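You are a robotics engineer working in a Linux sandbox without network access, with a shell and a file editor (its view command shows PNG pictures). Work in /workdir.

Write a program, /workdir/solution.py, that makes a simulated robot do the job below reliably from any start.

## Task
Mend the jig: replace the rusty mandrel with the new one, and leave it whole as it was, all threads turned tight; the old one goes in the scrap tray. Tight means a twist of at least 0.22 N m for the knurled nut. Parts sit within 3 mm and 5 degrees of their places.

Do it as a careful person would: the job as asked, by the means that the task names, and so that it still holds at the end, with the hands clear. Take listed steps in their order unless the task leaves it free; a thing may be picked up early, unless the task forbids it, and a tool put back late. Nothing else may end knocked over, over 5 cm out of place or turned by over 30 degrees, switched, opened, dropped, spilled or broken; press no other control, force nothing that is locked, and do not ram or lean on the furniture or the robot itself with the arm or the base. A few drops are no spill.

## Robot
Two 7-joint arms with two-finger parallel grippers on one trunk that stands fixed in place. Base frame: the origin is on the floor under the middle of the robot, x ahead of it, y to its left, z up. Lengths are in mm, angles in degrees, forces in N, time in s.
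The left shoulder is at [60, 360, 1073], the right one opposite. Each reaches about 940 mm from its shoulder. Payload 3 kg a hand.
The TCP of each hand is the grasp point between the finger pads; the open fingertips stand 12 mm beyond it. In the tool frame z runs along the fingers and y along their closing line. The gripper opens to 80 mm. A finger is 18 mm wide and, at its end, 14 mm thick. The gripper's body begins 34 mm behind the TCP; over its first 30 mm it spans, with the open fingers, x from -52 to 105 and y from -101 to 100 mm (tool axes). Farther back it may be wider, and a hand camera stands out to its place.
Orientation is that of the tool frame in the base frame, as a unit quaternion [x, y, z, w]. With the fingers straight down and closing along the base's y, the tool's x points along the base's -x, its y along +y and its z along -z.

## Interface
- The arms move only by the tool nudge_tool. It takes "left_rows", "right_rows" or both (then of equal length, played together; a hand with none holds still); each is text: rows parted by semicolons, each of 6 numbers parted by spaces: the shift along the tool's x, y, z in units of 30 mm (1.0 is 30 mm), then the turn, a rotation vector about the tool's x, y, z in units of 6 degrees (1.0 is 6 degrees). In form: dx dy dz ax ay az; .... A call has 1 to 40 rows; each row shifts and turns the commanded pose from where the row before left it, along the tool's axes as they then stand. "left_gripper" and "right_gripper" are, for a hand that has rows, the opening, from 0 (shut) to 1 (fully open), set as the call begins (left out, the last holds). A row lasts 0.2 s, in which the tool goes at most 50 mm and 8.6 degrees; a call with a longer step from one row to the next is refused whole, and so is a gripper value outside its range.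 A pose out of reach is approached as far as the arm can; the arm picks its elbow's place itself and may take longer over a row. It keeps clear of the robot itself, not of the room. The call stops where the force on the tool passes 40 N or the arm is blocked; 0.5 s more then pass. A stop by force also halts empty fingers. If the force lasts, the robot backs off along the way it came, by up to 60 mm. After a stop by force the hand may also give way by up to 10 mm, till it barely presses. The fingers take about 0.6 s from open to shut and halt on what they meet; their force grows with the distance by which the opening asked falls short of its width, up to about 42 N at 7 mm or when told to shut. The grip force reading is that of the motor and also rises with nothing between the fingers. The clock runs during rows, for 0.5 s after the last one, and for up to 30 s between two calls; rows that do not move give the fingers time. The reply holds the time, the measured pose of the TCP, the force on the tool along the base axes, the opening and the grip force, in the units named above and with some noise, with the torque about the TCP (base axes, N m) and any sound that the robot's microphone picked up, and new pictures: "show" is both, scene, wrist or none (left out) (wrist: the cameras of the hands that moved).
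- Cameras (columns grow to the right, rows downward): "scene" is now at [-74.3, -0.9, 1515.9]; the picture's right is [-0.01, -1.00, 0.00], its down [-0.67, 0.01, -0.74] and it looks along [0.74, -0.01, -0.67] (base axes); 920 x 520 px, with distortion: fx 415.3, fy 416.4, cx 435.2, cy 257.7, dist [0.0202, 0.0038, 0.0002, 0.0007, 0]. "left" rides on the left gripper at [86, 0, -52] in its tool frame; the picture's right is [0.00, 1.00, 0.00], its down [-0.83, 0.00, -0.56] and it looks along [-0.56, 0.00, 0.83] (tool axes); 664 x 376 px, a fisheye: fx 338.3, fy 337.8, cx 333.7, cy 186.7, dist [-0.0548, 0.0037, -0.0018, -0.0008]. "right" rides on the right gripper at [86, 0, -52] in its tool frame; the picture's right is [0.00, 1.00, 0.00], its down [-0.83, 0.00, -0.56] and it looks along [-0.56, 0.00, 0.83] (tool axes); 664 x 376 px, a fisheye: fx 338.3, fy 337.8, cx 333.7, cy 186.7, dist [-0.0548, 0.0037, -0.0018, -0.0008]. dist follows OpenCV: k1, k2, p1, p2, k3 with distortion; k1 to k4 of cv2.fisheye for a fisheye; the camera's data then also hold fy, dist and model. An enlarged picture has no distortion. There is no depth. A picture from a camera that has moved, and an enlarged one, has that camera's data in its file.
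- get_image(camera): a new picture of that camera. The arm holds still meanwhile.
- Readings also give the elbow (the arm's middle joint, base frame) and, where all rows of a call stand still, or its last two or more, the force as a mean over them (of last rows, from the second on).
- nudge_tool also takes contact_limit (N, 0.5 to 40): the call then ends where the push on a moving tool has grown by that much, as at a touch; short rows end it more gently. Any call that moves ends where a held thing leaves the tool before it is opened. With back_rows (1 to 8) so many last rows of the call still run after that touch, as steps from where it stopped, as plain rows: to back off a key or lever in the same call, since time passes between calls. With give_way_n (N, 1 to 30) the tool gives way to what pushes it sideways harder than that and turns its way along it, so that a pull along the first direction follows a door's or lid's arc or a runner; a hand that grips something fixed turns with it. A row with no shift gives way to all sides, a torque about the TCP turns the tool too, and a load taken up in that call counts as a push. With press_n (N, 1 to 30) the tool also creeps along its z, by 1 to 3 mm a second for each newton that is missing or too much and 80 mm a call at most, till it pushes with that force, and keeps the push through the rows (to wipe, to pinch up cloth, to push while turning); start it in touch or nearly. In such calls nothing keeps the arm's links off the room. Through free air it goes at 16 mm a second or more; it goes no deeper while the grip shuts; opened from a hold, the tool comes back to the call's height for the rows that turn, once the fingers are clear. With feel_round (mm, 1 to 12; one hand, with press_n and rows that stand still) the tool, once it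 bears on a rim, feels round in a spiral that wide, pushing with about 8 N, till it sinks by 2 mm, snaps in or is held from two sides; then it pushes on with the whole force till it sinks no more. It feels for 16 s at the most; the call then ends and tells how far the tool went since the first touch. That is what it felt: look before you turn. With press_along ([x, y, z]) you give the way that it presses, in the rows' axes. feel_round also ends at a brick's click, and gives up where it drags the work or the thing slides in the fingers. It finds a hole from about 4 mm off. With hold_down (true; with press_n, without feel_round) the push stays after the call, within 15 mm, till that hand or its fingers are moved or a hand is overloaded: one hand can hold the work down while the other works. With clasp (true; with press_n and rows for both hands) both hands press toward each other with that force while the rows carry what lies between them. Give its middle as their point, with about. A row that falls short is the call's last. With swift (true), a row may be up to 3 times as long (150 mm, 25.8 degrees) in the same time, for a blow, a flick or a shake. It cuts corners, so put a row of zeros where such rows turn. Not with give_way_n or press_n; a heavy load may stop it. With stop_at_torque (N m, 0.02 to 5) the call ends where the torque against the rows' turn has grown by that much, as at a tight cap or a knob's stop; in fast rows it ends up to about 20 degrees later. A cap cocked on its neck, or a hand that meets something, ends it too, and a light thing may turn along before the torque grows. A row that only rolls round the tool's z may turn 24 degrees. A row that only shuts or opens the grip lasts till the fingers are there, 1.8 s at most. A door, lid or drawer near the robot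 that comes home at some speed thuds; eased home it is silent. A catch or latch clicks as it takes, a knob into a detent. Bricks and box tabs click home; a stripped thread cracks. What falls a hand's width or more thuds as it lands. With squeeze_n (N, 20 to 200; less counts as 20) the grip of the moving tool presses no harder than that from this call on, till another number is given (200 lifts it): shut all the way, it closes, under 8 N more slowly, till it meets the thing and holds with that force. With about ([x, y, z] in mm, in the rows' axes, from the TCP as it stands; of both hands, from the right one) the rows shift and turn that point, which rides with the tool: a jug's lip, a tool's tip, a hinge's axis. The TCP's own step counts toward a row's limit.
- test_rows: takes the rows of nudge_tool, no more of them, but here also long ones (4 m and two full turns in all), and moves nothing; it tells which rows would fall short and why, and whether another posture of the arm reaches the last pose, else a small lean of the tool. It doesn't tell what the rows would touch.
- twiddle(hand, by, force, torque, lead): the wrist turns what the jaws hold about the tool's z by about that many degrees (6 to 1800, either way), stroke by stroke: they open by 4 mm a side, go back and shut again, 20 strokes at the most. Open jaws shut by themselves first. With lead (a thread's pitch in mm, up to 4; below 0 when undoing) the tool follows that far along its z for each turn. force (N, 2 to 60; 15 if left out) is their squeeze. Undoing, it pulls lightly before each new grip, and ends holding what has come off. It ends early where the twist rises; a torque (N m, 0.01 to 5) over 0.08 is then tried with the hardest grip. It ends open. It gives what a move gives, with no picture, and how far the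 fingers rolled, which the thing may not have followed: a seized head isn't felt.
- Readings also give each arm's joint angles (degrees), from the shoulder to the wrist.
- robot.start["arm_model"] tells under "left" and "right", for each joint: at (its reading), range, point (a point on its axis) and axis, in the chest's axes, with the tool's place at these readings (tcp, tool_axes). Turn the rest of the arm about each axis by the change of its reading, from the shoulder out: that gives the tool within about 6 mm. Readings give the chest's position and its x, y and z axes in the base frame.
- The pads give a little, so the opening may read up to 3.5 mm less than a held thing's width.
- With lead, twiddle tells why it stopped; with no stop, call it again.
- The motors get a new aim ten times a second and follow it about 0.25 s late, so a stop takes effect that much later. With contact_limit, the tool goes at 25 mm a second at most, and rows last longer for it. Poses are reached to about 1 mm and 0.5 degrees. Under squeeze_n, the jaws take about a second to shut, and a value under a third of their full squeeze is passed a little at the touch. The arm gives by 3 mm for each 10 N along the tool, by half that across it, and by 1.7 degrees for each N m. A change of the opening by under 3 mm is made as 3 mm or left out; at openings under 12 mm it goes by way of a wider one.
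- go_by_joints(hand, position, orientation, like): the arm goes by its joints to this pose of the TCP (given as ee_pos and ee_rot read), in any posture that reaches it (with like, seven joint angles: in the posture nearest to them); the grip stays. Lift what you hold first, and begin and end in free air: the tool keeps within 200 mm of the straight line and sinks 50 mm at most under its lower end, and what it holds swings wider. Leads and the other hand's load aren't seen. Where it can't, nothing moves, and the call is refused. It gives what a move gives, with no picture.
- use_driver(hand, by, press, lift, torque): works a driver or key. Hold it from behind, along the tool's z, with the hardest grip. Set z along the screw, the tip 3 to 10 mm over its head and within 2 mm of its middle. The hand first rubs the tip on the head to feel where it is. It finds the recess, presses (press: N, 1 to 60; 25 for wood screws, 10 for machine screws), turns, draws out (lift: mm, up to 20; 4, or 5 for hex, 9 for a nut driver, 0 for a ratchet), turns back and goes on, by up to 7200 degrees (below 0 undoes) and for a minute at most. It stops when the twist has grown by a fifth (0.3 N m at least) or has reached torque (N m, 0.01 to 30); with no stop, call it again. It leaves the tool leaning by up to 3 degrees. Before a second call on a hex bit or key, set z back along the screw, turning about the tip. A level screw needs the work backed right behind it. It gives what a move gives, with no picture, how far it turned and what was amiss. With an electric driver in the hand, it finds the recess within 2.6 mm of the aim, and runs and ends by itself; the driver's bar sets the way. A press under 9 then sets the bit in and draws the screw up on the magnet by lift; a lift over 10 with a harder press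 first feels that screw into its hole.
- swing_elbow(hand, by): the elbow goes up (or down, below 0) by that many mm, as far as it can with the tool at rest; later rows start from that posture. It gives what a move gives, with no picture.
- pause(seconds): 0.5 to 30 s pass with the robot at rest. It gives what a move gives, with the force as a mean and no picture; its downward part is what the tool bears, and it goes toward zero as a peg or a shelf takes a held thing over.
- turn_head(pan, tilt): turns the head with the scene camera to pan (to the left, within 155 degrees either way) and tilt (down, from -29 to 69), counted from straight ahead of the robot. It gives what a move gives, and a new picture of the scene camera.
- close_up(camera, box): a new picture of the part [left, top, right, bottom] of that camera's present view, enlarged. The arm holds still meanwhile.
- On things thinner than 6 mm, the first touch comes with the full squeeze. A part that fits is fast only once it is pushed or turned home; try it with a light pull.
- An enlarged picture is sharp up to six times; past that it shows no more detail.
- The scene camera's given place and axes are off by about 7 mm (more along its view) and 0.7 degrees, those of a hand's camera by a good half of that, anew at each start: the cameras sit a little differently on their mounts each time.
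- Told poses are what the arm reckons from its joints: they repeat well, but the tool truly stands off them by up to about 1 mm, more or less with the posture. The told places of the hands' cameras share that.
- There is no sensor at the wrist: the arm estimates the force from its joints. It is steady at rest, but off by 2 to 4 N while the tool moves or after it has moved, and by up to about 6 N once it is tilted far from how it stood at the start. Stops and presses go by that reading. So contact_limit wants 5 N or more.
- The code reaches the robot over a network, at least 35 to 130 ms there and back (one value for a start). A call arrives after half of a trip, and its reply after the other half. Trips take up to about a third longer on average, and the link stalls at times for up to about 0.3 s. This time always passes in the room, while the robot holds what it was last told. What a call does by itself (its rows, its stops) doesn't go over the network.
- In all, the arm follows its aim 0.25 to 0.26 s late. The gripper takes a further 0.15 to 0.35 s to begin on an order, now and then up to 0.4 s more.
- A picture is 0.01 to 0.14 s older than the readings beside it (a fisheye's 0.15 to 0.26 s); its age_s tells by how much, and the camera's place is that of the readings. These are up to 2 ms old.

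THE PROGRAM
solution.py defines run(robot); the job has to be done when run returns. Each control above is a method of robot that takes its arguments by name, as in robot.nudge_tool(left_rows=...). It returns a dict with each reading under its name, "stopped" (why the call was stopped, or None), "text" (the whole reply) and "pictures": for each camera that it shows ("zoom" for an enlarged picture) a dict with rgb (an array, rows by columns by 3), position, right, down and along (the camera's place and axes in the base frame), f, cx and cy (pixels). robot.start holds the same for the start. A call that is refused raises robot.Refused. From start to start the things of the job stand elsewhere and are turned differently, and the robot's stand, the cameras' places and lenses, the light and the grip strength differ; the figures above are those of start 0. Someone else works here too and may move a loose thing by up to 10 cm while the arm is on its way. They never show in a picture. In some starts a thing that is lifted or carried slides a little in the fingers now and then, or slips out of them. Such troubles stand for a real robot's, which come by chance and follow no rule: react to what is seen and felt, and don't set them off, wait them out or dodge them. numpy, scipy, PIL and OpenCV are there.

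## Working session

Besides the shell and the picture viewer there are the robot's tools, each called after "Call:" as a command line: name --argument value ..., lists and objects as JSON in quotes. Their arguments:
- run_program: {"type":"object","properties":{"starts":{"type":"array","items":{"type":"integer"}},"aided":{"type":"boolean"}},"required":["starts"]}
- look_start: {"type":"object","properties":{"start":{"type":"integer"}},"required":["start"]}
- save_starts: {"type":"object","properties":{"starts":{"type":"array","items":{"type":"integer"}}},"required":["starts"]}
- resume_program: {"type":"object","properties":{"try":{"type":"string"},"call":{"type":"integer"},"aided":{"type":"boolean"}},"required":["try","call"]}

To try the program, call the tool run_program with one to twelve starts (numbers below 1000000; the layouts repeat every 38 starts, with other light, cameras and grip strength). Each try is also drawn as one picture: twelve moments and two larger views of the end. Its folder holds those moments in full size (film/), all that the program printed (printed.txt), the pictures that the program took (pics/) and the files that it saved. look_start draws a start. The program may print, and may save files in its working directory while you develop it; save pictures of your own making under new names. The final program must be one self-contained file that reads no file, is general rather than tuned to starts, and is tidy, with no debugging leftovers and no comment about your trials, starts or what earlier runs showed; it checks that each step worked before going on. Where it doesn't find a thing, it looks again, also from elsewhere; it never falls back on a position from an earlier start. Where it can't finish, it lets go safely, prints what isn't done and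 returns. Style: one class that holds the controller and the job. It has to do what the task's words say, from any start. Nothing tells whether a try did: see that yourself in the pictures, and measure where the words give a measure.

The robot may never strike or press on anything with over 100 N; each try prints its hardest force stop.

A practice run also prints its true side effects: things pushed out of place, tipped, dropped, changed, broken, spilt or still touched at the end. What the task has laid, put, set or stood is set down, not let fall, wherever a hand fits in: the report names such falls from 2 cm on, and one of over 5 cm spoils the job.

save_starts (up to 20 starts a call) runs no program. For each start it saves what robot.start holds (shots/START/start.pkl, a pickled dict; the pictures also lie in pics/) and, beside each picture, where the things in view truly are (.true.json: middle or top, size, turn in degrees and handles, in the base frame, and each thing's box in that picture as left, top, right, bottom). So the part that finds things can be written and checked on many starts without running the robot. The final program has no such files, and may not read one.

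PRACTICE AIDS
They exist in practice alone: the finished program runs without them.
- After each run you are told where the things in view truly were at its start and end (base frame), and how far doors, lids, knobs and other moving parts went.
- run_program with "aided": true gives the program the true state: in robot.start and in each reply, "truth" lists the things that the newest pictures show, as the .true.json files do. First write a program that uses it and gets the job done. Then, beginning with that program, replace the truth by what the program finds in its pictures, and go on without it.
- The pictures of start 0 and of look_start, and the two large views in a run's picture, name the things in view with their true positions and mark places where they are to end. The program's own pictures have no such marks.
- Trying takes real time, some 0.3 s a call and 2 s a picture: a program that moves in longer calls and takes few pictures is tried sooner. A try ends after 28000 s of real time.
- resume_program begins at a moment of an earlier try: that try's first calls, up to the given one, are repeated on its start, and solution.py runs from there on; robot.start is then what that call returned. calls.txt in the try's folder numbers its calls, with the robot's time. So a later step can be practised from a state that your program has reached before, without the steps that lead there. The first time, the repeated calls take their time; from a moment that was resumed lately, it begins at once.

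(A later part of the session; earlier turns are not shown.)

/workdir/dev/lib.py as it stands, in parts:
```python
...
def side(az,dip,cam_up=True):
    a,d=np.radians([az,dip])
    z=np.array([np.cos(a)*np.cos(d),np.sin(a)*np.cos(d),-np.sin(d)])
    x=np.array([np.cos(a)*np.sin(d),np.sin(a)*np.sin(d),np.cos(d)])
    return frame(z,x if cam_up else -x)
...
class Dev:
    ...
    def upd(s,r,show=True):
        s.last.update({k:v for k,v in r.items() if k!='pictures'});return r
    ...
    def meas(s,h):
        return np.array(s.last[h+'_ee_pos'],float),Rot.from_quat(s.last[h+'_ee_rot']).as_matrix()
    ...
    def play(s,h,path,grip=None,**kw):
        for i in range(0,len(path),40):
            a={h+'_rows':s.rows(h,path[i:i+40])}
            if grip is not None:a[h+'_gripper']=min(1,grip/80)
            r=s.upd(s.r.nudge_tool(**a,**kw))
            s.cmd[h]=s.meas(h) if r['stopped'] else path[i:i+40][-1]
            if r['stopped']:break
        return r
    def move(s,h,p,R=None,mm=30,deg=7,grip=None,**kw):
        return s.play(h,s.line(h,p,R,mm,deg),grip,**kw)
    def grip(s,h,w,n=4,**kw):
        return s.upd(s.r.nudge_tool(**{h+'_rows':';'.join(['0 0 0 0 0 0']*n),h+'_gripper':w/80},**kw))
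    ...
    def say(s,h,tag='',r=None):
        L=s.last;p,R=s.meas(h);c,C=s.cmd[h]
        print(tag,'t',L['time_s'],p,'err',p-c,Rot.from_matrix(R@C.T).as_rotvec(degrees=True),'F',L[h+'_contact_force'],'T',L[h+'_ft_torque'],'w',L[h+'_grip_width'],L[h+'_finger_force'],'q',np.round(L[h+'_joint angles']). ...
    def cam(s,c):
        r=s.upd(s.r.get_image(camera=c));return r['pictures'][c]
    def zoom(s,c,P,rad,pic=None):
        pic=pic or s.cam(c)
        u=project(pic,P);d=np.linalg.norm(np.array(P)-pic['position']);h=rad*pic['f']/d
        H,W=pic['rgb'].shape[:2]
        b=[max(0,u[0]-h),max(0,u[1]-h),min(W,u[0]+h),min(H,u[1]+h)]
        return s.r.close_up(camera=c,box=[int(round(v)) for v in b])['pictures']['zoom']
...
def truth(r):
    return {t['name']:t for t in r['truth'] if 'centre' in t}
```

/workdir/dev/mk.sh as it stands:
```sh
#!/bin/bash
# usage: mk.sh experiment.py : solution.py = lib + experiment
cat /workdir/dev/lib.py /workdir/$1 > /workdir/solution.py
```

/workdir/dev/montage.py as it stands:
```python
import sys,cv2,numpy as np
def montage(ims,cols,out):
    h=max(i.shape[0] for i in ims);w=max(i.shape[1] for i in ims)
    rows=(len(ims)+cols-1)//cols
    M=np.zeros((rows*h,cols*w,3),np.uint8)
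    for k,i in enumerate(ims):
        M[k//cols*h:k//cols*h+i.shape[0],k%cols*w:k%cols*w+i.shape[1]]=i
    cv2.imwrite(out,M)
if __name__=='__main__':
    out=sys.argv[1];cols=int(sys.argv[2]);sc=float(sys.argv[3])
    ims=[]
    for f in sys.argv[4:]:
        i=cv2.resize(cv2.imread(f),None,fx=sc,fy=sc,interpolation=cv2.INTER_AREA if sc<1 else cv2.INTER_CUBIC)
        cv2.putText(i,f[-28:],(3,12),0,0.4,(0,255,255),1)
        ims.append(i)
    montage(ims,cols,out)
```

View /workdir/dev/m.png

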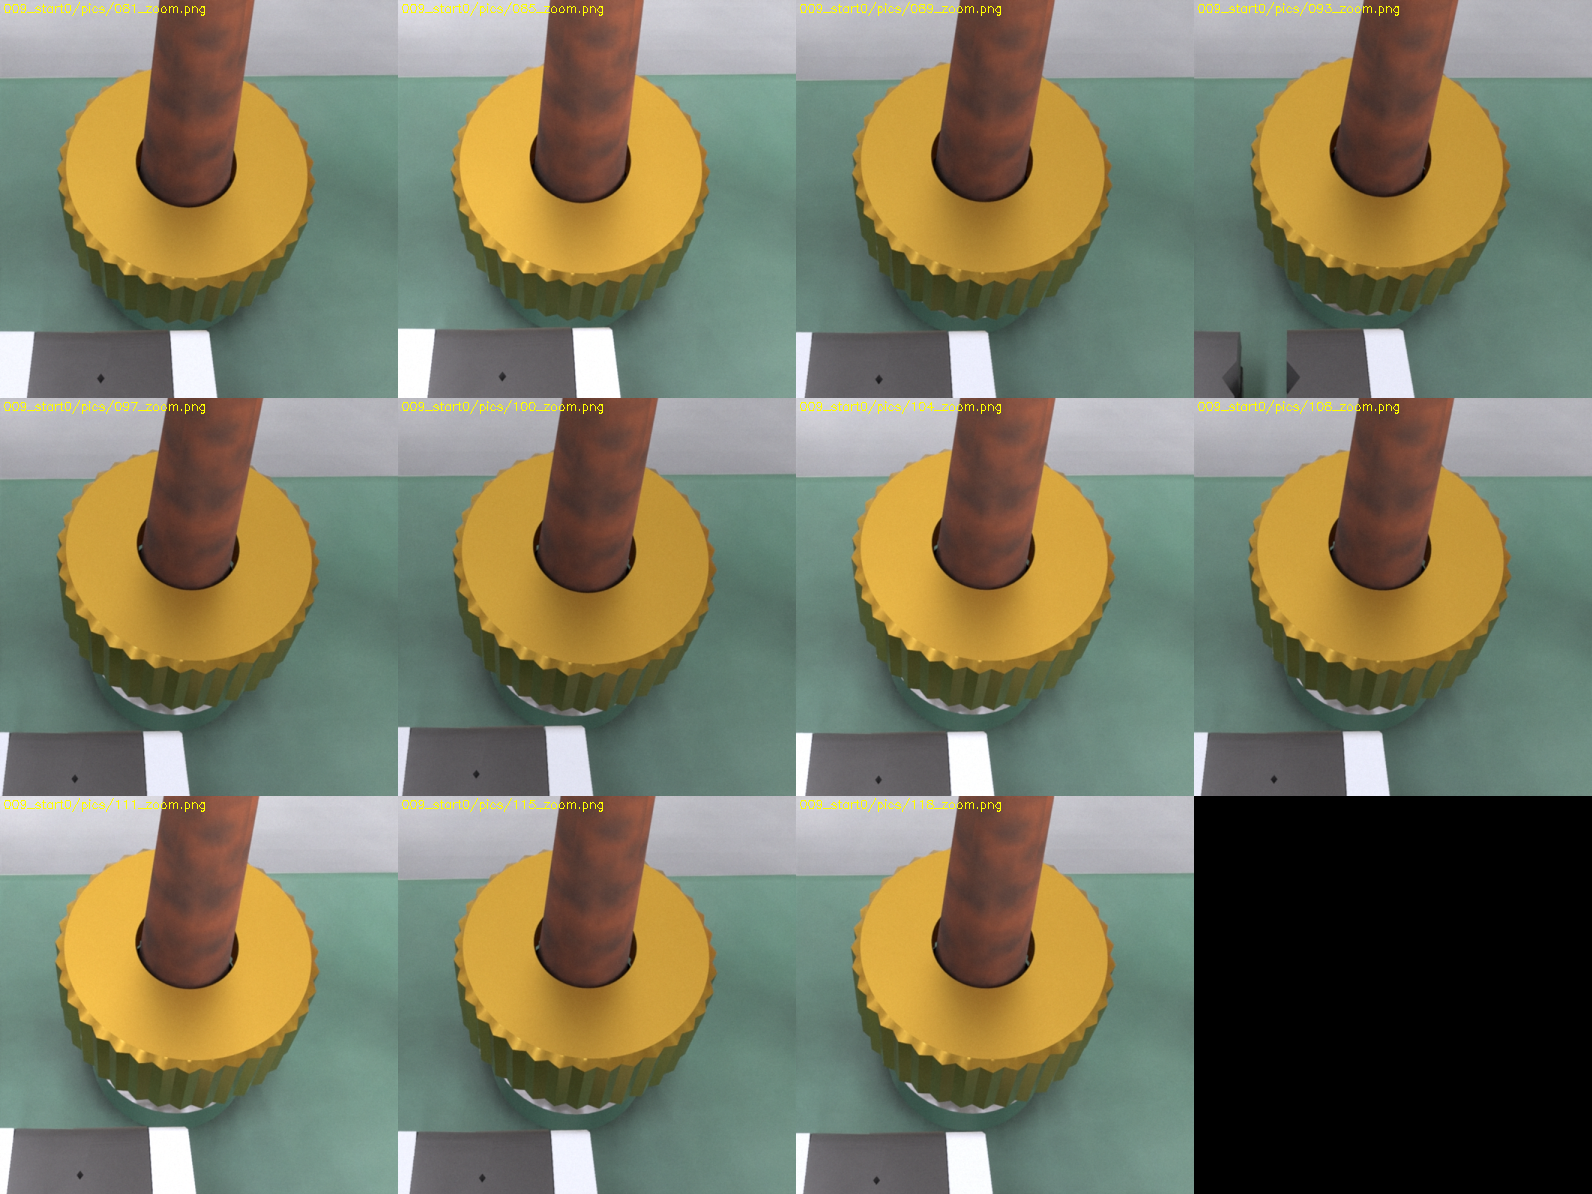

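```bash
cd /workdir; tail -1 runs/009_start0/calls.txt; grep -n . runs/009_start0/calls.txt | sed -n 74,80p; cat > dev/e7.py <<'E'
import time
def run(robot):
    d=Dev(robot);J=np.array([785,-30,764.]);h='right'
    def at(az,dz=0,back=0,left=0):
        R=side(az,20);a=np.radians(az);f=np.array([np.cos(a),np.sin(a),0])
        return J+[0,left,3+dz]-f*(3+back),R
    def arc(a,b,step,dz=0):
        n=int(np.ceil(abs(b-a)/step));return [at(a+(b-a)*k/n,dz) for k in range(1,n+1)]
    def nut():
        d.cam(h);t=truth(d.last)['knurled nut'];print('   nut',t['centre'],t['yaw'],t['tilt'],'real',round(time.time()-t0));return t['centre'][2]-764
    def sync(): d.cmd[h]=d.meas(h)
    t0=time.time();b=29.3
    d.move(h,*at(0,4,34),grip=46);d.grip(h,46,1)
    d.move(h,*at(0,4),mm=10);d.grip(h,0,1);d.say(h,'shut');d.zoom(h,J,40)
    d.move(h,*at(0,14),mm=2,contact_limit=10);d.say(h,'up');nut()
    d.move(h,*at(0,130),mm=15);d.say(h,'up');nut()
    d.zoom('scene',J+[0,0,50],80)
    d.zoom(h,J+[0,0,120],40)
    d.move(h,*at(0,130,60));d.zoom(h,J,50);d.move(h,*at(0,130))
    d.move(h,*at(0,25),mm=15);d.say(h,'down');nut()
    d.move(h,*at(0,0),mm=2,contact_limit=7);d.say(h,'down');dz=nut()
    d.grip(h,44,1);sync();nut()
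    d.move(h,*at(0,2,36));d.grip(h,5,1)
    for k in range(5):
        de,L=3,-16
        i=b-de;o=b+4;z=dz-3
        cyc=[at(0,z,i,L),at(0,z,i,L*0.5),at(0,z,i,-L*0.3),at(0,z,i,-L),at(0,z,o,-L),at(0,z,o,0),at(0,z,o,L)]
        sync()
        d.play(h,[at(0,z,o,L)]+cyc*5);d.say(h,'tips');dz=nut()
    d.move(h,*at(0,dz,36));d.grip(h,42,1);d.move(h,*at(6,dz),mm=10);d.grip(h,0,1);d.say(h,'shut');nut()
    r=robot.pause(seconds=1);print(r['text'])
E
dev/mk.sh dev/e7.py
```

```text
93 139.8 s close_up
74:74 107.5 s get_image
75:75 107.6 s close_up
76:76 112.7 s nudge_tool
77:77 112.8 s get_image
78:78 113.0 s close_up
79:79 118.0 s nudge_tool
80:80 118.2 s get_image
```

Call:
resume_program --try "009_start0" --call 78 --aided true

```text
start 0: the program ran to its end; ended at 183 s after 42 calls; force stops 0; side effects: rol nut is still touched; rol rest is still touched; picture: runs/010_start0/film.png
truly, at the start (base frame, mm): new mandrel middle [802.0, -197.0, 798.0], turned -68.0 degrees; paper rest middle [785.0, -30.0, 782.0], turned -90.0 degrees; knurled nut middle [785.0, -30.0, 764.0], turned -90.0 degrees; rusty mandrel middle [785.0, -30.0, 810.0], turned -90.0 degrees; scrap tray top [795.0, 173.0, 724.0], turned -55.0 degrees; scrap tray middle [795.0, 173.0, 735.0], turned -55.0 degrees; mandrel holder middle [830.0, -185.0, 735.0], turned -68.0 degrees
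truly, at the end (base frame, mm): new mandrel middle [802.0, -197.0, 798.0], turned -68.0 degrees; paper rest middle [699.0, 194.0, 799.0], turned -90.0 degrees; knurled nut middle [785.0, -30.0, 764.0], turned -132.0 degrees; rusty mandrel middle [785.0, -30.0, 810.0], turned -90.0 degrees; scrap tray top [795.0, 173.0, 724.0], turned -55.0 degrees; scrap tray middle [795.0, 173.0, 735.0], turned -55.0 degrees; mandrel holder middle [830.0, -185.0, 735.0], turned -68.0 degrees; catch tray middle [795.0, 535.0, 731.0], turned -90.0 degrees; leaflet middle [1084.0, 107.0, 853.0], turned -101.0 degrees; top plate middle [680.0, 580.0, 732.0], turned -90.0 degrees; hand wheel middle [787.0, 660.0, 747.0], turned 112.0 degrees
12   81 -130   32  -24] 
   nut [785.0, -30.0, 792.0] -110.0 0 real 70
down t 131.7 [781.2 -30.3 770.7] err [0. 0. 0.] [0. 0. 0.] F [1.7, 1.1, -5.8] T [-0.34, -0.85, -0.47] w 35.2 41.9 q [  36   61  -12   79 -130   32  -23] stopped in row 13 (right hand): the force on the tool changed by as much as was asked; the
   nut [785.0, -30.0, 770.0] -111.0 0 real 81
   nut [785.0, -30.0, 770.0] -111.0 0 real 86
tips t 143.4 [748.9 -45.5 770.1] err [0.2 0.5 0.1] [0.28 0.11 0.2 ] F [3.9, 1.5, -5.0] T [-0.34, -0.77, -0.56] w 4.6 0.0 q [  38   56  -12   89 -135   36  -17] 
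   nut [785.0, -30.0, 768.0] 155.0 0 real 111
tips t 151.4 [748.7 -46.3 768.6] err [ 0.  -0.3  0.6] [-0.23  0.11  0.12] F [2.2, 0.2, -2.9] T [-0.4, -0.56, -0.5] w 4.6 0.0 q [  38   56  -12   89 -134   36  -18] 
   nut [785.0, -30.0, 766.0] 68.0 0 real 130
tips t 159.4 [748.2 -45.8 766.1] err [-0.5  0.2  0.1] [ 0.13 -0.05 -0.19] F [2.4, 0.2, -5.0] T [-0.3, -0.87, -0.43] w 4.6 0.0 q [  38   57  -12   89 -134   36  -17] 
   nut [785.0, -30.0, 764.0] -22.0 0 real 148
tips t 167.4 [749.6 -45.9 763.8] err [ 0.9  0.1 -0.2] [0.09 0.04 0.07] F [0.6, 1.8, -4.2] T [-0.37, -0.75, -0.73] w 4.6 0.1 q [  40   57  -14   88 -134   35  -16] 
   nut [785.0, -30.0, 764.0] -131.0 0 real 166
tips t 175.4 [748.7 -46.2 763.7] err [ 0.  -0.2 -0.3] [0.09 0.04 0.07] F [1.2, 1.1, -5.3] T [-0.23, -0.8, -0.54] w 4.6 0.0 q [  40   57  -14   88 -134   36  -16] 
   nut [785.0, -30.0, 764.0] -132.0 0 real 185
shut t 180.9 [781.5 -30.6 767.3] err [-0.52 -0.29  0.3 ] [ 0.09 -0.02 -0.34] F [0.1, 0.6, -5.4] T [-0.19, -0.94, -0.32] w 35.4 42.0 q [  36   62  -13   78 -140   30  -16] 
   nut [785.0, -30.0, 764.0] -132.0 0 real 197
time_s: 182.7
left_ee_pos: [699.7, 231.4, 800.4]
left_ee_rot: [0.675, 0.673, -0.213, 0.214]
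left_contact_force: [0.8, -0.8, -2.7]
left_mean force: [0.81, -0.81, -2.73]
left_ft_torque: [0.0, -0.02, -0.22]
left_grip_width: 39.6
left_finger_force: 42.2
left_joint angles: [-20.1, 45.6, 28.2, 103.6, 26.2, 36.9, -111.3]
left_elbow: [332.9, 417.9, 1242.2]
right_ee_pos: [781.4, -30.6, 767.4]
right_ee_rot: [0.818, 0.041, 0.573, -0.03]
right_contact_force: [0.1, 0.8, -5.3]
right_mean force: [0.23, 0.49, -5.18]
right_ft_torque: [-0.4, -0.9, -0.77]
right_grip_width: 35.4
right_finger_force: 42.2
right_joint angles: [36.3, 61.8, -12.9, 78.3, -140.9, 29.6, -15.3]
right_elbow: [326.0, -186.9, 1150.8]
chest position: [-0.1, 0.0, 1073.1]
chest axes: [[1.0, 0.0, 0.0], [0.0, 1.0, 0.0], [0.0, 0.0, 1.0]]
head pan, tilt: [-0.6, 42.0]
```

```bash
cd /workdir; cat runs/010_start0/printed.txt | cut -c1-260; python3 dev/montage.py dev/m.png 3 0.8 runs/010_start0/pics/*zoom.png
```

```text
shut t 118.3 [781.8 -30.4 770.4] err [-0.2 -0.4 -0.6] [-0.29  0.11  0.22] F [0.6, 1.1, -4.4] T [-0.28, -0.64, -0.61] w 35.4 41.9 q [  36   62  -12   79 -130   32  -23] 
up t 120.4 [782.3 -30.1 780.4] err [ 0.3 -0.1 -0.6] [-0.2   0.11  0.28] F [1.5, -1.1, -7.9] T [-0.24, -0.88, -0.4] w 35.4 42.3 q [  37   60  -12   79 -130   32  -24] 
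   nut [786.0, -30.0, 780.0] -110.0 0 real 30
up t 122.7 [781.  -28.9 896.1] err [-1.   1.1 -0.9] [-0.2   0.11  0.28] F [2.3, -0.5, -8.5] T [-0.28, -1.02, -0.46] w 35.4 41.8 q [  38   46  -14   87 -125   27  -32] 
   nut [785.0, -29.0, 896.0] -110.0 0 real 39
down t 128.0 [781.5 -29.7 792.5] err [-0.5  0.3  0.5] [-0.29 -0.05  0.22] F [2.5, 1.5, -4.4] T [-0.44, -0.57, -0.59] w 35.4 41.7 q [  36   58  -12   81 -130   32  -24] 
   nut [785.0, -30.0, 792.0] -110.0 0 real 70
down t 131.7 [781.2 -30.3 770.7] err [0. 0. 0.] [0. 0. 0.] F [1.7, 1.1, -5.8] T [-0.34, -0.85, -0.47] w 35.2 41.9 q [  36   61  -12   79 -130   32  -23] stopped in row 13 (right hand): the force on the tool changed by as much as was asked; the
   nut [785.0, -30.0, 770.0] -111.0 0 real 81
   nut [785.0, -30.0, 770.0] -111.0 0 real 86
tips t 143.4 [748.9 -45.5 770.1] err [0.2 0.5 0.1] [0.28 0.11 0.2 ] F [3.9, 1.5, -5.0] T [-0.34, -0.77, -0.56] w 4.6 0.0 q [  38   56  -12   89 -135   36  -17] 
   nut [785.0, -30.0, 768.0] 155.0 0 real 111
tips t 151.4 [748.7 -46.3 768.6] err [ 0.  -0.3  0.6] [-0.23  0.11  0.12] F [2.2, 0.2, -2.9] T [-0.4, -0.56, -0.5] w 4.6 0.0 q [  38   56  -12   89 -134   36  -18] 
   nut [785.0, -30.0, 766.0] 68.0 0 real 130
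tips t 159.4 [748.2 -45.8 766.1] err [-0.5  0.2  0.1] [ 0.13 -0.05 -0.19] F [2.4, 0.2, -5.0] T [-0.3, -0.87, -0.43] w 4.6 0.0 q [  38   57  -12   89 -134   36  -17] 
   nut [785.0, -30.0, 764.0] -22.0 0 real 148
tips t 167.4 [749.6 -45.9 763.8] err [ 0.9  0.1 -0.2] [0.09 0.04 0.07] F [0.6, 1.8, -4.2] T [-0.37, -0.75, -0.73] w 4.6 0.1 q [  40   57  -14   88 -134   35  -16] 
   nut [785.0, -30.0, 764.0] -131.0 0 real 166
tips t 175.4 [748.7 -46.2 763.7] err [ 0.  -0.2 -0.3] [0.09 0.04 0.07] F [1.2, 1.1, -5.3] T [-0.23, -0.8, -0.54] w 4.6 0.0 q [  40   57  -14   88 -134   36  -16] 
   nut [785.0, -30.0, 764.0] -132.0 0 real 185
shut t 180.9 [781.5 -30.6 767.3] err [-0.52 -0.29  0.3 ] [ 0.09 -0.02 -0.34] F [0.1, 0.6, -5.4] T [-0.19, -0.94, -0.32] w 35.4 42.0 q [  36   62  -13   78 -140   30  -16] 
   nut [785.0, -30.0, 764.0] -132.0 0 real 197
time_s: 182.7
left_ee_pos: [699.7, 231.4, 800.4]
left_ee_rot: [0.675, 0.673, -0.213, 0.214]
left_contact_force: [0.8, -0.8, -2.7]
left_mean force: [0.81, -0.81, -2.73]
left_ft_torque: [0.0, -0.02, -0.22]
left_grip_width: 39.6
left_finger_force: 42.2
left_joint angles: [-20.1, 45.6, 28.2, 103.6, 26.2, 36.9, -111.3]
left_elbow: [332.9, 417.9, 1242.2]
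right_ee_pos: [781.4, -30.6, 767.4]
right_ee_rot: [0.818, 0.041, 0.573, -0.03]
right_contact_force: [0.1, 0.8, -5.3]
right_mean force: [0.23, 0.49, -5.18]
right_ft_torque: [-0.4, -0.9, -0.77]
right_grip_width: 35.4
right_finger_force: 42.2
right_joint angles: [36.3, 61.8, -12.9, 78.3, -140.9, 29.6, -15.3]
right_elbow: [326.0, -186.9, 1150.8]
chest position: [-0.1, 0.0, 1073.1]
chest axes: [[1.0, 0.0, 0.0], [0.0, 1.0, 0.0], [0.0, 0.0, 1.0]]
head pan, tilt: [-0.6, 42.0]
```

View /workdir/dev/m.png

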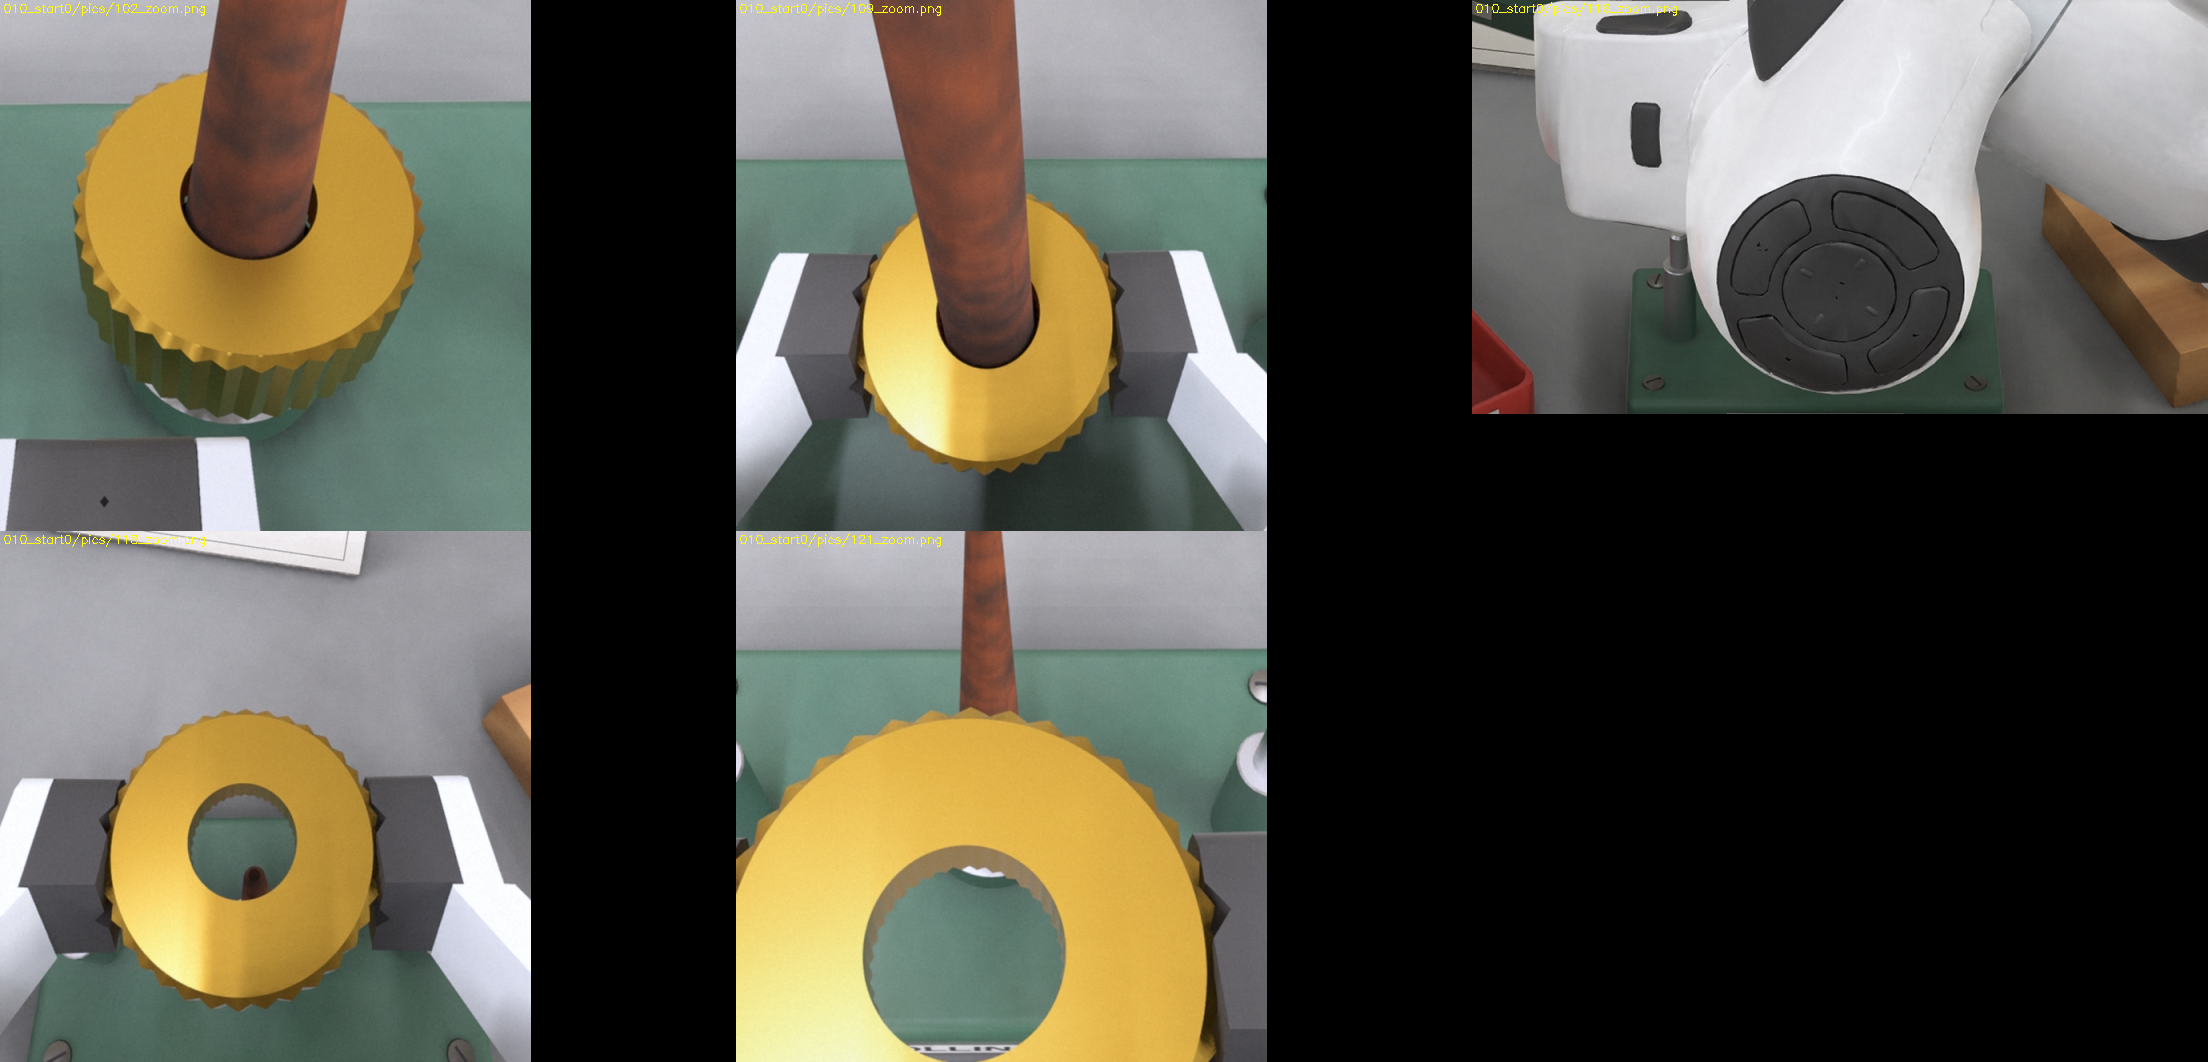

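```bash
cd /workdir; tail -1 runs/010_start0/calls.txt; cat > dev/e8.py <<'E'
import time
def run(robot):
    d=Dev(robot);J=np.array([785,-30,764.]);h='right'
    def at(az,dz=0,back=0,left=0):
        R=side(az,20);a=np.radians(az);f=np.array([np.cos(a),np.sin(a),0])
        return J+[0,left,3+dz]-f*(3+back),R
    def arc(a,b,step,dz=0):
        n=int(np.ceil(abs(b-a)/step));return [at(a+(b-a)*k/n,dz) for k in range(1,n+1)]
    def nut():
        d.cam(h);t=truth(d.last)['knurled nut'];print('   nut',t['centre'],t['yaw'],t['tilt'],'real',round(time.time()-t0));return t['centre'][2]-764
    def sync(): d.cmd[h]=d.meas(h)
    def tq(n=6):
        T=[]
        for k in range(n):
            d.upd(robot.pause(seconds=0.5));T.append(d.last[h+'_ft_torque']+d.last[h+'_contact_force'])
        T=np.array(T);print('    T',T.mean(0),T.std(0))
    t0=time.time()
    tq(10)
    for a in range(4,-15,-2):
        d.play(h,[at(a)]);d.say(h,str(a));tq(3);nut()
    for k in range(3):
        d.grip(h,42,1);sync();d.play(h,arc(-14,6,5));d.grip(h,0,1);d.say(h,'shut');tq(3)
        for a in (2,-6,-14):
            d.play(h,arc(a+8 if a<0 else 6,a,1));d.say(h,str(a));tq(3);nut()
E
dev/mk.sh dev/e8.py
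```

```text
120 182.7 s pause
```

Call:
resume_program --try "010_start0" --call 120 --aided true

```text
start 0: the program ran to its end; ended at 314 s after 123 calls; force stops 0; side effects: rol nut is still touched; rol rest is still touched; picture: runs/011_start0/film.png
truly, at the start (base frame, mm): new mandrel middle [802.0, -197.0, 798.0], turned -68.0 degrees; paper rest middle [785.0, -30.0, 782.0], turned -90.0 degrees; knurled nut middle [785.0, -30.0, 764.0], turned -90.0 degrees; rusty mandrel middle [785.0, -30.0, 810.0], turned -90.0 degrees; scrap tray top [795.0, 173.0, 724.0], turned -55.0 degrees; scrap tray middle [795.0, 173.0, 735.0], turned -55.0 degrees; mandrel holder middle [830.0, -185.0, 735.0], turned -68.0 degrees
truly, at the end (base frame, mm): new mandrel middle [802.0, -197.0, 798.0], turned -68.0 degrees; paper rest middle [699.0, 194.0, 799.0], turned -90.0 degrees; knurled nut middle [785.0, -30.0, 764.0], turned -137.0 degrees; rusty mandrel middle [785.0, -30.0, 810.0], turned -90.0 degrees; scrap tray top [795.0, 173.0, 724.0], turned -55.0 degrees; scrap tray middle [795.0, 173.0, 735.0], turned -55.0 degrees; mandrel holder middle [830.0, -185.0, 735.0], turned -68.0 degrees; leaflet middle [1084.0, 107.0, 853.0], turned -101.0 degrees; catch tray middle [795.0, 535.0, 731.0], turned -90.0 degrees; top plate middle [680.0, 580.0, 732.0], turned -90.0 degrees; hand wheel middle [787.0, 660.0, 747.0], turned 112.0 degrees
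43 -0.3 ] [-0.07 -0.06  0.08] F [4.1, -3.8, -6.4] T [-0.31, -0.92, -0.09] w 34.8 38.4 q [  38   64  -12   76 -107   40  -36] 
    T [-0.38 -0.86 -0.36  4.63 -3.7  -6.43] [0.18 0.07 0.29 0.25 0.54 0.05]
   nut [785.0, -30.0, 764.0] -135.0 0 real 247
shut t 268.5 [781.8 -30.7 767.1] err [-0.22 -0.39  0.1 ] [ 0.44 -0.32  0.59] F [1.0, -3.9, -4.6] T [-0.25, -0.9, -0.14] w 35.2 41.7 q [  38   62  -14   78 -143   29  -12] 
    T [-0.09 -0.92 -0.08  1.27 -4.33 -4.2 ] [0.15 0.04 0.26 0.79 0.31 0.43]
2 t 273.4 [781.8 -30.4 767.2] err [-0.2 -0.3  0.2] [ 0.19 -0.27  0.93] F [2.3, -1.6, -4.9] T [-0.29, -0.88, -0.25] w 35.4 42.1 q [  38   62  -15   78 -135   30  -17] 
    T [-0.36 -0.88 -0.53  2.2  -1.13 -4.7 ] [0.16 0.02 0.23 0.22 0.12 0.28]
   nut [785.0, -30.0, 764.0] -136.0 0 real 285
-6 t 279.3 [782.9 -29.9 767.2] err [ 0.88 -0.21  0.2 ] [ 0.02 -0.18  0.56] F [6.2, -1.8, -5.0] T [-0.56, -0.79, -0.41] w 35.4 41.9 q [  39   63  -14   78 -119   34  -28] 
    T [-0.73 -0.71 -0.78  6.   -1.5  -4.8 ] [0.05 0.05 0.1  0.7  0.22 0.29]
   nut [785.0, -30.0, 764.0] -136.0 0 real 301
-14 t 285.1 [781.5 -29.4 767.1] err [-0.59 -0.13  0.1 ] [ 0.01 -0.07  0.55] F [4.5, -3.8, -4.9] T [-0.18, -0.75, -0.38] w 34.8 40.4 q [  39   64  -12   76 -107   40  -36] 
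    T [-0.33 -0.66 -0.53  3.77 -3.93 -4.77] [0.12 0.06 0.13 0.12 0.21 0.05]
   nut [785.0, -30.0, 764.0] -136.0 0 real 318
shut t 293.3 [782.5 -30.6 766.7] err [ 0.48 -0.29 -0.3 ] [ 0.1  -0.27  0.07] F [3.8, 1.8, -5.8] T [-0.22, -0.89, -0.38] w 35.2 42.0 q [  38   62  -15   78 -141   29  -13] 
    T [-0.14 -0.87 -0.32  4.    1.53 -5.87] [0.11 0.04 0.23 0.22 0.19 0.05]
2 t 298.1 [783.3 -30.3 766.7] err [ 1.3 -0.2 -0.3] [-0.01 -0.12  1.21] F [3.2, 0.3, -7.1] T [-0.26, -0.98, 0.05] w 35.4 41.5 q [  39   63  -16   77 -135   29  -17] 
    T [-0.27 -1.01 -0.12  3.87  0.43 -7.23] [0.06 0.02 0.08 0.21 0.19 0.09]
   nut [785.0, -30.0, 764.0] -137.0 0 real 354
-6 t 303.9 [782.9 -29.9 766.7] err [ 0.88 -0.21 -0.3 ] [ 0.02 -0.12  0.56] F [4.6, -1.9, -4.7] T [-0.69, -0.73, -0.4] w 35.4 42.5 q [  40   63  -15   77 -119   33  -28] 
    T [-0.39 -0.84 -0.24  6.2  -1.43 -5.13] [0.07 0.03 0.02 1.04 0.62 0.25]
   nut [785.0, -30.0, 764.0] -137.0 0 real 374
-14 t 309.9 [782.4 -29.4 766.7] err [ 0.31 -0.13 -0.3 ] [ 0.18 -0.09  0.11] F [2.8, -4.3, -3.9] T [-0.24, -0.83, -0.38] w 35.0 42.1 q [  40   64  -13   76 -106   39  -36] 
    T [-0.3  -0.82 -0.52  3.3  -3.93 -4.07] [0.15 0.07 0.11 0.71 0.19 0.26]
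   nut [785.0, -30.0, 764.0] -137.0 0 real 397
```

```bash
cd /workdir; cat runs/011_start0/printed.txt | cut -c1-260
```

```text
    T [-0.21 -0.9  -0.36 -0.28  0.16 -4.91] [0.16 0.01 0.32 0.29 0.34 0.11]
4 t 195.1 [781.6 -30.5 767.5] err [-0.41 -0.29  0.5 ] [-0.24  0.13  0.73] F [-1.7, -2.3, -3.6] T [-0.21, -0.96, -0.01] w 35.4 42.0 q [  37   62  -13   78 -138   30  -17] 
    T [-0.35 -1.02 -0.45 -2.5  -2.03 -3.37] [0.05 0.03 0.1  0.16 0.26 0.12]
   nut [785.0, -30.0, 764.0] -133.0 0 real 50
2 t 199.5 [781.9 -30.4 767.5] err [-0.1 -0.3  0.5] [-0.16  0.2   0.83] F [-2.0, -1.2, -3.3] T [-0.31, -0.88, -0.17] w 35.4 41.6 q [  37   62  -13   78 -135   30  -19] 
    T [-0.24 -0.86 -0.35  0.23 -0.67 -3.13] [0.13 0.04 0.25 0.25 0.05 0.05]
   nut [785.0, -30.0, 764.0] -133.0 0 real 66
0 t 204.0 [782.2 -30.2 767.2] err [ 0.2 -0.2  0.2] [-0.11 -0.05  0.76] F [1.2, -1.4, -3.7] T [-0.39, -0.98, -0.22] w 35.4 41.5 q [  37   62  -13   78 -131   31  -22] 
    T [-0.26 -0.98 -0.22  2.03 -0.5  -4.23] [0.04 0.04 0.05 0.24 0.16 0.29]
   nut [785.0, -30.0, 764.0] -134.0 0 real 82
-2 t 208.5 [782.5 -30.1 767.1] err [ 0.5 -0.2  0.1] [-0.27 -0.36  0.98] F [0.1, -1.5, -3.5] T [-0.35, -1.05, -0.04] w 35.4 41.6 q [  38   62  -13   78 -128   32  -24] 
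    T [-0.42 -1.12 -0.27 -0.07 -1.07 -3.6 ] [0.2  0.03 0.23 0.42 0.12 0.14]
   nut [785.0, -30.0, 764.0] -134.0 0 real 95
-4 t 212.9 [782.9 -30.  766.9] err [ 0.89 -0.21 -0.1 ] [-0.4  -0.26  0.36] F [2.8, -2.7, -3.3] T [-0.27, -0.99, -0.04] w 35.4 41.9 q [  38   63  -13   78 -123   34  -27] 
    T [-0.21 -0.97 -0.06  3.7  -2.3  -3.67] [0.02 0.01 0.01 0.08 0.16 0.12]
   nut [785.0, -30.0, 764.0] -135.0 0 real 110
-6 t 217.3 [782.6 -29.9 766.9] err [ 0.58 -0.21 -0.1 ] [-0.46 -0.25  0.65] F [2.9, 0.0, -2.5] T [-0.46, -0.84, -0.33] w 35.4 41.8 q [  38   63  -13   78 -120   35  -29] 
    T [-0.41 -0.86 -0.47  3.    0.2  -2.6 ] [0.12 0.02 0.2  0.57 0.22 0.14]
   nut [785.0, -30.0, 764.0] -135.0 0 real 125
-8 t 221.8 [782.4 -29.8 766.8] err [ 0.37 -0.22 -0.2 ] [-0.49 -0.37  0.26] F [0.4, -0.6, -3.5] T [-0.33, -1.04, -0.37] w 35.2 42.5 q [  38   63  -12   77 -116   36  -31] 
    T [-0.44 -1.   -0.53  0.6   0.07 -3.63] [0.13 0.04 0.16 0.37 0.39 0.09]
   nut [785.0, -30.0, 764.0] -134.0 0 real 138
-10 t 226.2 [782.1 -29.6 766.9] err [ 0.05 -0.12 -0.1 ] [-0.31  0.06  0.25] F [0.7, -1.3, -4.1] T [-0.23, -0.87, -0.31] w 35.0 42.3 q [  38   63  -12   77 -113   38  -33] 
    T [-0.22 -0.87 -0.37  0.4  -1.   -5.4 ] [0.15 0.04 0.14 0.62 0.42 0.08]
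   nut [785.0, -30.0, 764.0] -134.0 0 real 152
-12 t 230.6 [782.5 -29.5 767. ] err [ 0.43 -0.12  0.  ] [-0.29  0.09  0.02] F [1.8, 1.3, -6.4] T [-0.38, -1.05, -0.51] w 34.8 41.8 q [  38   64  -11   77 -110   39  -35] 
    T [-0.26 -1.   -0.56  2.4   1.1  -6.  ] [0.19 0.05 0.25 0.16 0.5  0.14]
   nut [785.0, -30.0, 764.0] -134.0 0 real 164
-14 t 235.0 [782.7 -29.5 767. ] err [ 0.61 -0.23  0.  ] [-0.29  0.13  0.61] F [-0.4, 2.2, -3.5] T [-0.45, -0.77, -0.57] w 34.5 42.2 q [  38   64  -11   76 -108   40  -36] 
    T [-0.29 -0.84 -0.51 -0.27  1.77 -3.83] [0.24 0.09 0.38 0.21 0.74 0.09]
   nut [785.0, -30.0, 764.0] -134.0 0 real 178
shut t 243.0 [782.  -30.5 766.5] err [-0.02 -0.19 -0.5 ] [ 0.16 -0.17 -0.02] F [2.1, -2.1, -7.4] T [-0.32, -1.0, -0.43] w 35.4 41.9 q [  37   62  -14   78 -141   30  -14] 
    T [-0.24 -0.98 -0.26  2.4  -1.87 -7.47] [0.1  0.04 0.22 0.37 0.12 0.09]
2 t 248.0 [781.9 -30.3 766.6] err [-0.1 -0.2 -0.4] [0.06 0.05 0.7 ] F [3.0, -1.3, -6.5] T [-0.39, -0.95, -0.17] w 35.4 41.9 q [  38   62  -14   78 -134   30  -18] 
    T [-0.39 -0.98 -0.3   3.43 -1.1  -6.13] [0.14 0.04 0.25 0.24 0.22 0.12]
   nut [785.0, -30.0, 764.0] -135.0 0 real 208
-6 t 253.8 [781.3 -29.9 766.7] err [-0.72 -0.21 -0.3 ] [-0.17 -0.27  0.43] F [1.4, -3.5, -6.0] T [-0.29, -1.13, -0.2] w 35.2 41.9 q [  39   63  -14   78 -119   35  -28] 
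    T [-0.33 -1.13 -0.25  1.2  -3.57 -5.93] [0.09 0.01 0.06 0.14 0.05 0.12]
   nut [785.0, -30.0, 764.0] -135.0 0 real 227
-14 t 259.6 [782.5 -29.7 766.7] err [ 0.41 -0.43 -0.3 ] [-0.07 -0.06  0.08] F [4.1, -3.8, -6.4] T [-0.31, -0.92, -0.09] w 34.8 38.4 q [  38   64  -12   76 -107   40  -36] 
    T [-0.38 -0.86 -0.36  4.63 -3.7  -6.43] [0.18 0.07 0.29 0.25 0.54 0.05]
   nut [785.0, -30.0, 764.0] -135.0 0 real 247
shut t 268.5 [781.8 -30.7 767.1] err [-0.22 -0.39  0.1 ] [ 0.44 -0.32  0.59] F [1.0, -3.9, -4.6] T [-0.25, -0.9, -0.14] w 35.2 41.7 q [  38   62  -14   78 -143   29  -12] 
    T [-0.09 -0.92 -0.08  1.27 -4.33 -4.2 ] [0.15 0.04 0.26 0.79 0.31 0.43]
2 t 273.4 [781.8 -30.4 767.2] err [-0.2 -0.3  0.2] [ 0.19 -0.27  0.93] F [2.3, -1.6, -4.9] T [-0.29, -0.88, -0.25] w 35.4 42.1 q [  38   62  -15   78 -135   30  -17] 
    T [-0.36 -0.88 -0.53  2.2  -1.13 -4.7 ] [0.16 0.02 0.23 0.22 0.12 0.28]
   nut [785.0, -30.0, 764.0] -136.0 0 real 285
-6 t 279.3 [782.9 -29.9 767.2] err [ 0.88 -0.21  0.2 ] [ 0.02 -0.18  0.56] F [6.2, -1.8, -5.0] T [-0.56, -0.79, -0.41] w 35.4 41.9 q [  39   63  -14   78 -119   34  -28] 
    T [-0.73 -0.71 -0.78  6.   -1.5  -4.8 ] [0.05 0.05 0.1  0.7  0.22 0.29]
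   nut [785.0, -30.0, 764.0] -136.0 0 real 301
-14 t 285.1 [781.5 -29.4 767.1] err [-0.59 -0.13  0.1 ] [ 0.01 -0.07  0.55] F [4.5, -3.8, -4.9] T [-0.18, -0.75, -0.38] w 34.8 40.4 q [  39   64  -12   76 -107   40  -36] 
    T [-0.33 -0.66 -0.53  3.77 -3.93 -4.77] [0.12 0.06 0.13 0.12 0.21 0.05]
   nut [785.0, -30.0, 764.0] -136.0 0 real 318
shut t 293.3 [782.5 -30.6 766.7] err [ 0.48 -0.29 -0.3 ] [ 0.1  -0.27  0.07] F [3.8, 1.8, -5.8] T [-0.22, -0.89, -0.38] w 35.2 42.0 q [  38   62  -15   78 -141   29  -13] 
    T [-0.14 -0.87 -0.32  4.    1.53 -5.87] [0.11 0.04 0.23 0.22 0.19 0.05]
2 t 298.1 [783.3 -30.3 766.7] err [ 1.3 -0.2 -0.3] [-0.01 -0.12  1.21] F [3.2, 0.3, -7.1] T [-0.26, -0.98, 0.05] w 35.4 41.5 q [  39   63  -16   77 -135   29  -17] 
    T [-0.27 -1.01 -0.12  3.87  0.43 -7.23] [0.06 0.02 0.08 0.21 0.19 0.09]
   nut [785.0, -30.0, 764.0] -137.0 0 real 354
-6 t 303.9 [782.9 -29.9 766.7] err [ 0.88 -0.21 -0.3 ] [ 0.02 -0.12  0.56] F [4.6, -1.9, -4.7] T [-0.69, -0.73, -0.4] w 35.4 42.5 q [  40   63  -15   77 -119   33  -28] 
    T [-0.39 -0.84 -0.24  6.2  -1.43 -5.13] [0.07 0.03 0.02 1.04 0.62 0.25]
   nut [785.0, -30.0, 764.0] -137.0 0 real 374
-14 t 309.9 [782.4 -29.4 766.7] err [ 0.31 -0.13 -0.3 ] [ 0.18 -0.09  0.11] F [2.8, -4.3, -3.9] T [-0.24, -0.83, -0.38] w 35.0 42.1 q [  40   64  -13   76 -106   39  -36] 
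    T [-0.3  -0.82 -0.52  3.3  -3.93 -4.07] [0.15 0.07 0.11 0.71 0.19 0.26]
   nut [785.0, -30.0, 764.0] -137.0 0 real 397
```

```bash
cd /workdir; cat > dev/e9.py <<'E'
import time
def run(robot):
    d=Dev(robot);J=np.array([785,-30,764.]);h='right'
    def at(az,dz=0,back=0,left=0):
        R=side(az,20);a=np.radians(az);f=np.array([np.cos(a),np.sin(a),0])
        return J+[0,left,3+dz]-f*(3+back),R
    def arc(a,b,step,dz=0):
        n=int(np.ceil(abs(b-a)/step));return [at(a+(b-a)*k/n,dz) for k in range(1,n+1)]
    def nut():
        d.cam(h);t=truth(d.last)['knurled nut'];print('   nut',t['centre'],t['yaw'],t['tilt'],'real',round(time.time()-t0));return t['centre'][2]-764
    def sync(): d.cmd[h]=d.meas(h)
    t0=time.time();b=29.3
    d.grip(h,42,1);d.move(h,*at(0,-3,34));d.grip(h,0,1);sync()
    def drag(de,sg):
        d.move(h,*at(0,-3,33,-sg*9));d.say(h,'free')
        d.move(h,*at(0,-3,b-de,-sg*9),mm=3);d.say(h,'press %g'%de)
        for y in (-7,-5,-3,-1,2,6):
            d.play(h,[at(0,-3,b-de,sg*y)]);d.say(h,'  y %d'%y)
        d.move(h,*at(0,-3,33,sg*6));sync();nut()
    drag(3,1);drag(6,1);drag(9,1)
    d.move(h,*at(0,-3,36));d.grip(h,42,1);d.move(h,*at(6),mm=10);sync()
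    d.play(h,arc(6,-14,1),stop_at_torque=0.2);d.say(h,'free turn');d.move(h,*at(6))
    d.grip(h,0,1)
    for tq in (0.2,0.35,0.5):
        d.play(h,arc(6,-14,1),stop_at_torque=tq);d.say(h,'tq %g'%tq);print(d.last['stopped']);nut()
        d.grip(h,42,1);sync();d.move(h,*at(6));d.grip(h,0,1)
    d.grip(h,42,1);d.move(h,*at(0,-3,34));d.grip(h,0,1);sync()
    drag(9,-1)
E
dev/mk.sh dev/e9.py
```

```text
(no output)
```

Call:
resume_program --try "010_start0" --call 120 --aided true

```text
start 0: the program ran to its end; ended at 255 s after 67 calls; force stops 0; side effects: rol rest is still touched; picture: runs/012_start0/film.png
truly, at the start (base frame, mm): new mandrel middle [802.0, -197.0, 798.0], turned -68.0 degrees; paper rest middle [785.0, -30.0, 782.0], turned -90.0 degrees; knurled nut middle [785.0, -30.0, 764.0], turned -90.0 degrees; rusty mandrel middle [785.0, -30.0, 810.0], turned -90.0 degrees; scrap tray top [795.0, 173.0, 724.0], turned -55.0 degrees; scrap tray middle [795.0, 173.0, 735.0], turned -55.0 degrees; mandrel holder middle [830.0, -185.0, 735.0], turned -68.0 degrees
truly, at the end (base frame, mm): new mandrel middle [802.0, -197.0, 798.0], turned -68.0 degrees; paper rest middle [699.0, 194.0, 799.0], turned -90.0 degrees; knurled nut middle [785.0, -30.0, 764.0], turned -134.0 degrees; rusty mandrel middle [785.0, -30.0, 810.0], turned -90.0 degrees; scrap tray top [795.0, 173.0, 724.0], turned -55.0 degrees; scrap tray middle [795.0, 173.0, 735.0], turned -55.0 degrees; mandrel holder middle [830.0, -185.0, 735.0], turned -68.0 degrees; catch tray middle [795.0, 535.0, 731.0], turned -90.0 degrees; top plate middle [680.0, 580.0, 732.0], turned -90.0 degrees; leaflet middle [1084.0, 107.0, 853.0], turned -101.0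 degrees; hand wheel middle [787.0, 660.0, 747.0], turned 112.0 degrees
 torque grew by the amount asked; the commanded pose is 
tq 0.2 t 221.9 [781.6 -30.6 767.3] err [0. 0. 0.] [0. 0. 0.] F [0.7, -0.2, -9.1] T [-0.05, -1.34, -0.51] w 35.4 42.1 q [  36   62  -13   78 -139   30  -16] stopped in row 3 (right hand): the torque grew by the amount asked; the commanded pose is 
stopped in row 3 (right hand): the torque grew by the amount asked; the commanded pose is now the measured one
   nut [785.0, -30.0, 764.0] -133.0 0 real 109
tq 0.35 t 226.9 [782.6 -30.3 767.3] err [0. 0. 0.] [0. 0. 0.] F [1.5, -0.6, -5.8] T [-0.2, -0.95, -0.59] w 35.4 42.1 q [  36   62  -13   78 -140   30  -16] stopped in row 3 (right hand): the torque grew by the amount asked; the commanded pose is 
stopped in row 3 (right hand): the torque grew by the amount asked; the commanded pose is now the measured one
   nut [785.0, -30.0, 764.0] -133.0 0 real 124
tq 0.5 t 237.2 [783.1 -29.6 767.5] err [ 1.01 -0.33  0.5 ] [-0.35  0.13  0.7 ] F [4.7, -2.2, -6.8] T [-0.22, -0.95, -0.33] w 34.5 39.0 q [  38   64  -11   76 -108   40  -37] 
None
   nut [785.0, -30.0, 764.0] -135.0 0 real 147
free t 246.8 [748.7 -21.4 763.5] err [-0.3 -0.4 -0.5] [-0.15  0.2  -0.38] F [2.5, 0.5, -6.3] T [-0.26, -0.9, -0.46] w 0.0 33.0 q [  41   59  -14   85 -129   35  -20] 
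press 9 t 248.4 [754.  -20.7 763.9] err [-7.7  0.3 -0.1] [-0.08  0.2  -0.48] F [-17.6, -4.1, -0.1] T [-0.41, -0.94, -0.73] w 0.0 32.7 q [  41   60  -14   84 -128   34  -21] 
  y -7 t 249.3 [754.  -20.8 763.9] err [-7.7  2.2 -0.1] [-0.08  0.36 -0.48] F [-16.8, -0.7, -0.4] T [-0.4, -0.91, -0.7] w 0.0 32.1 q [  41   60  -14   84 -128   34  -21] 
  y -5 t 250.1 [754.  -20.8 763.9] err [-7.7  4.2 -0.1] [-0.06  0.27 -0.32] F [-15.5, 2.7, -1.1] T [-0.41, -0.89, -0.59] w 0.0 32.5 q [  41   60  -14   84 -129   34  -21] 
  y -3 t 250.9 [753.8 -20.9 763.9] err [-7.9  6.1 -0.1] [0.   0.36 0.  ] F [-14.1, 6.4, -1.7] T [-0.41, -0.87, -0.53] w 0.0 32.4 q [  41   60  -14   84 -129   34  -20] 
  y -1 t 251.8 [753.7 -21.  763.9] err [-8.   8.  -0.1] [0.03 0.36 0.16] F [-12.8, 9.9, -2.5] T [-0.4, -0.89, -0.48] w 0.0 32.5 q [  41   60  -14   84 -130   34  -20] 
  y 2 t 252.7 [753.5 -22.  764.1] err [-8.2 10.   0.1] [0.08 0.36 0.48] F [-10.8, 14.2, -2.6] T [-0.46, -0.78, -0.47] w 0.0 32.2 q [  41   60  -14   84 -130   34  -20] 
  y 6 t 253.5 [753.  -25.4 763.6] err [-8.7 10.6 -0.4] [0.02 0.36 0.57] F [-12.2, 14.6, -4.2] T [-0.46, -0.97, -0.47] w 0.0 32.4 q [  41   59  -14   85 -131   34  -19] 
   nut [785.0, -30.0, 764.0] -134.0 0 real 179
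```

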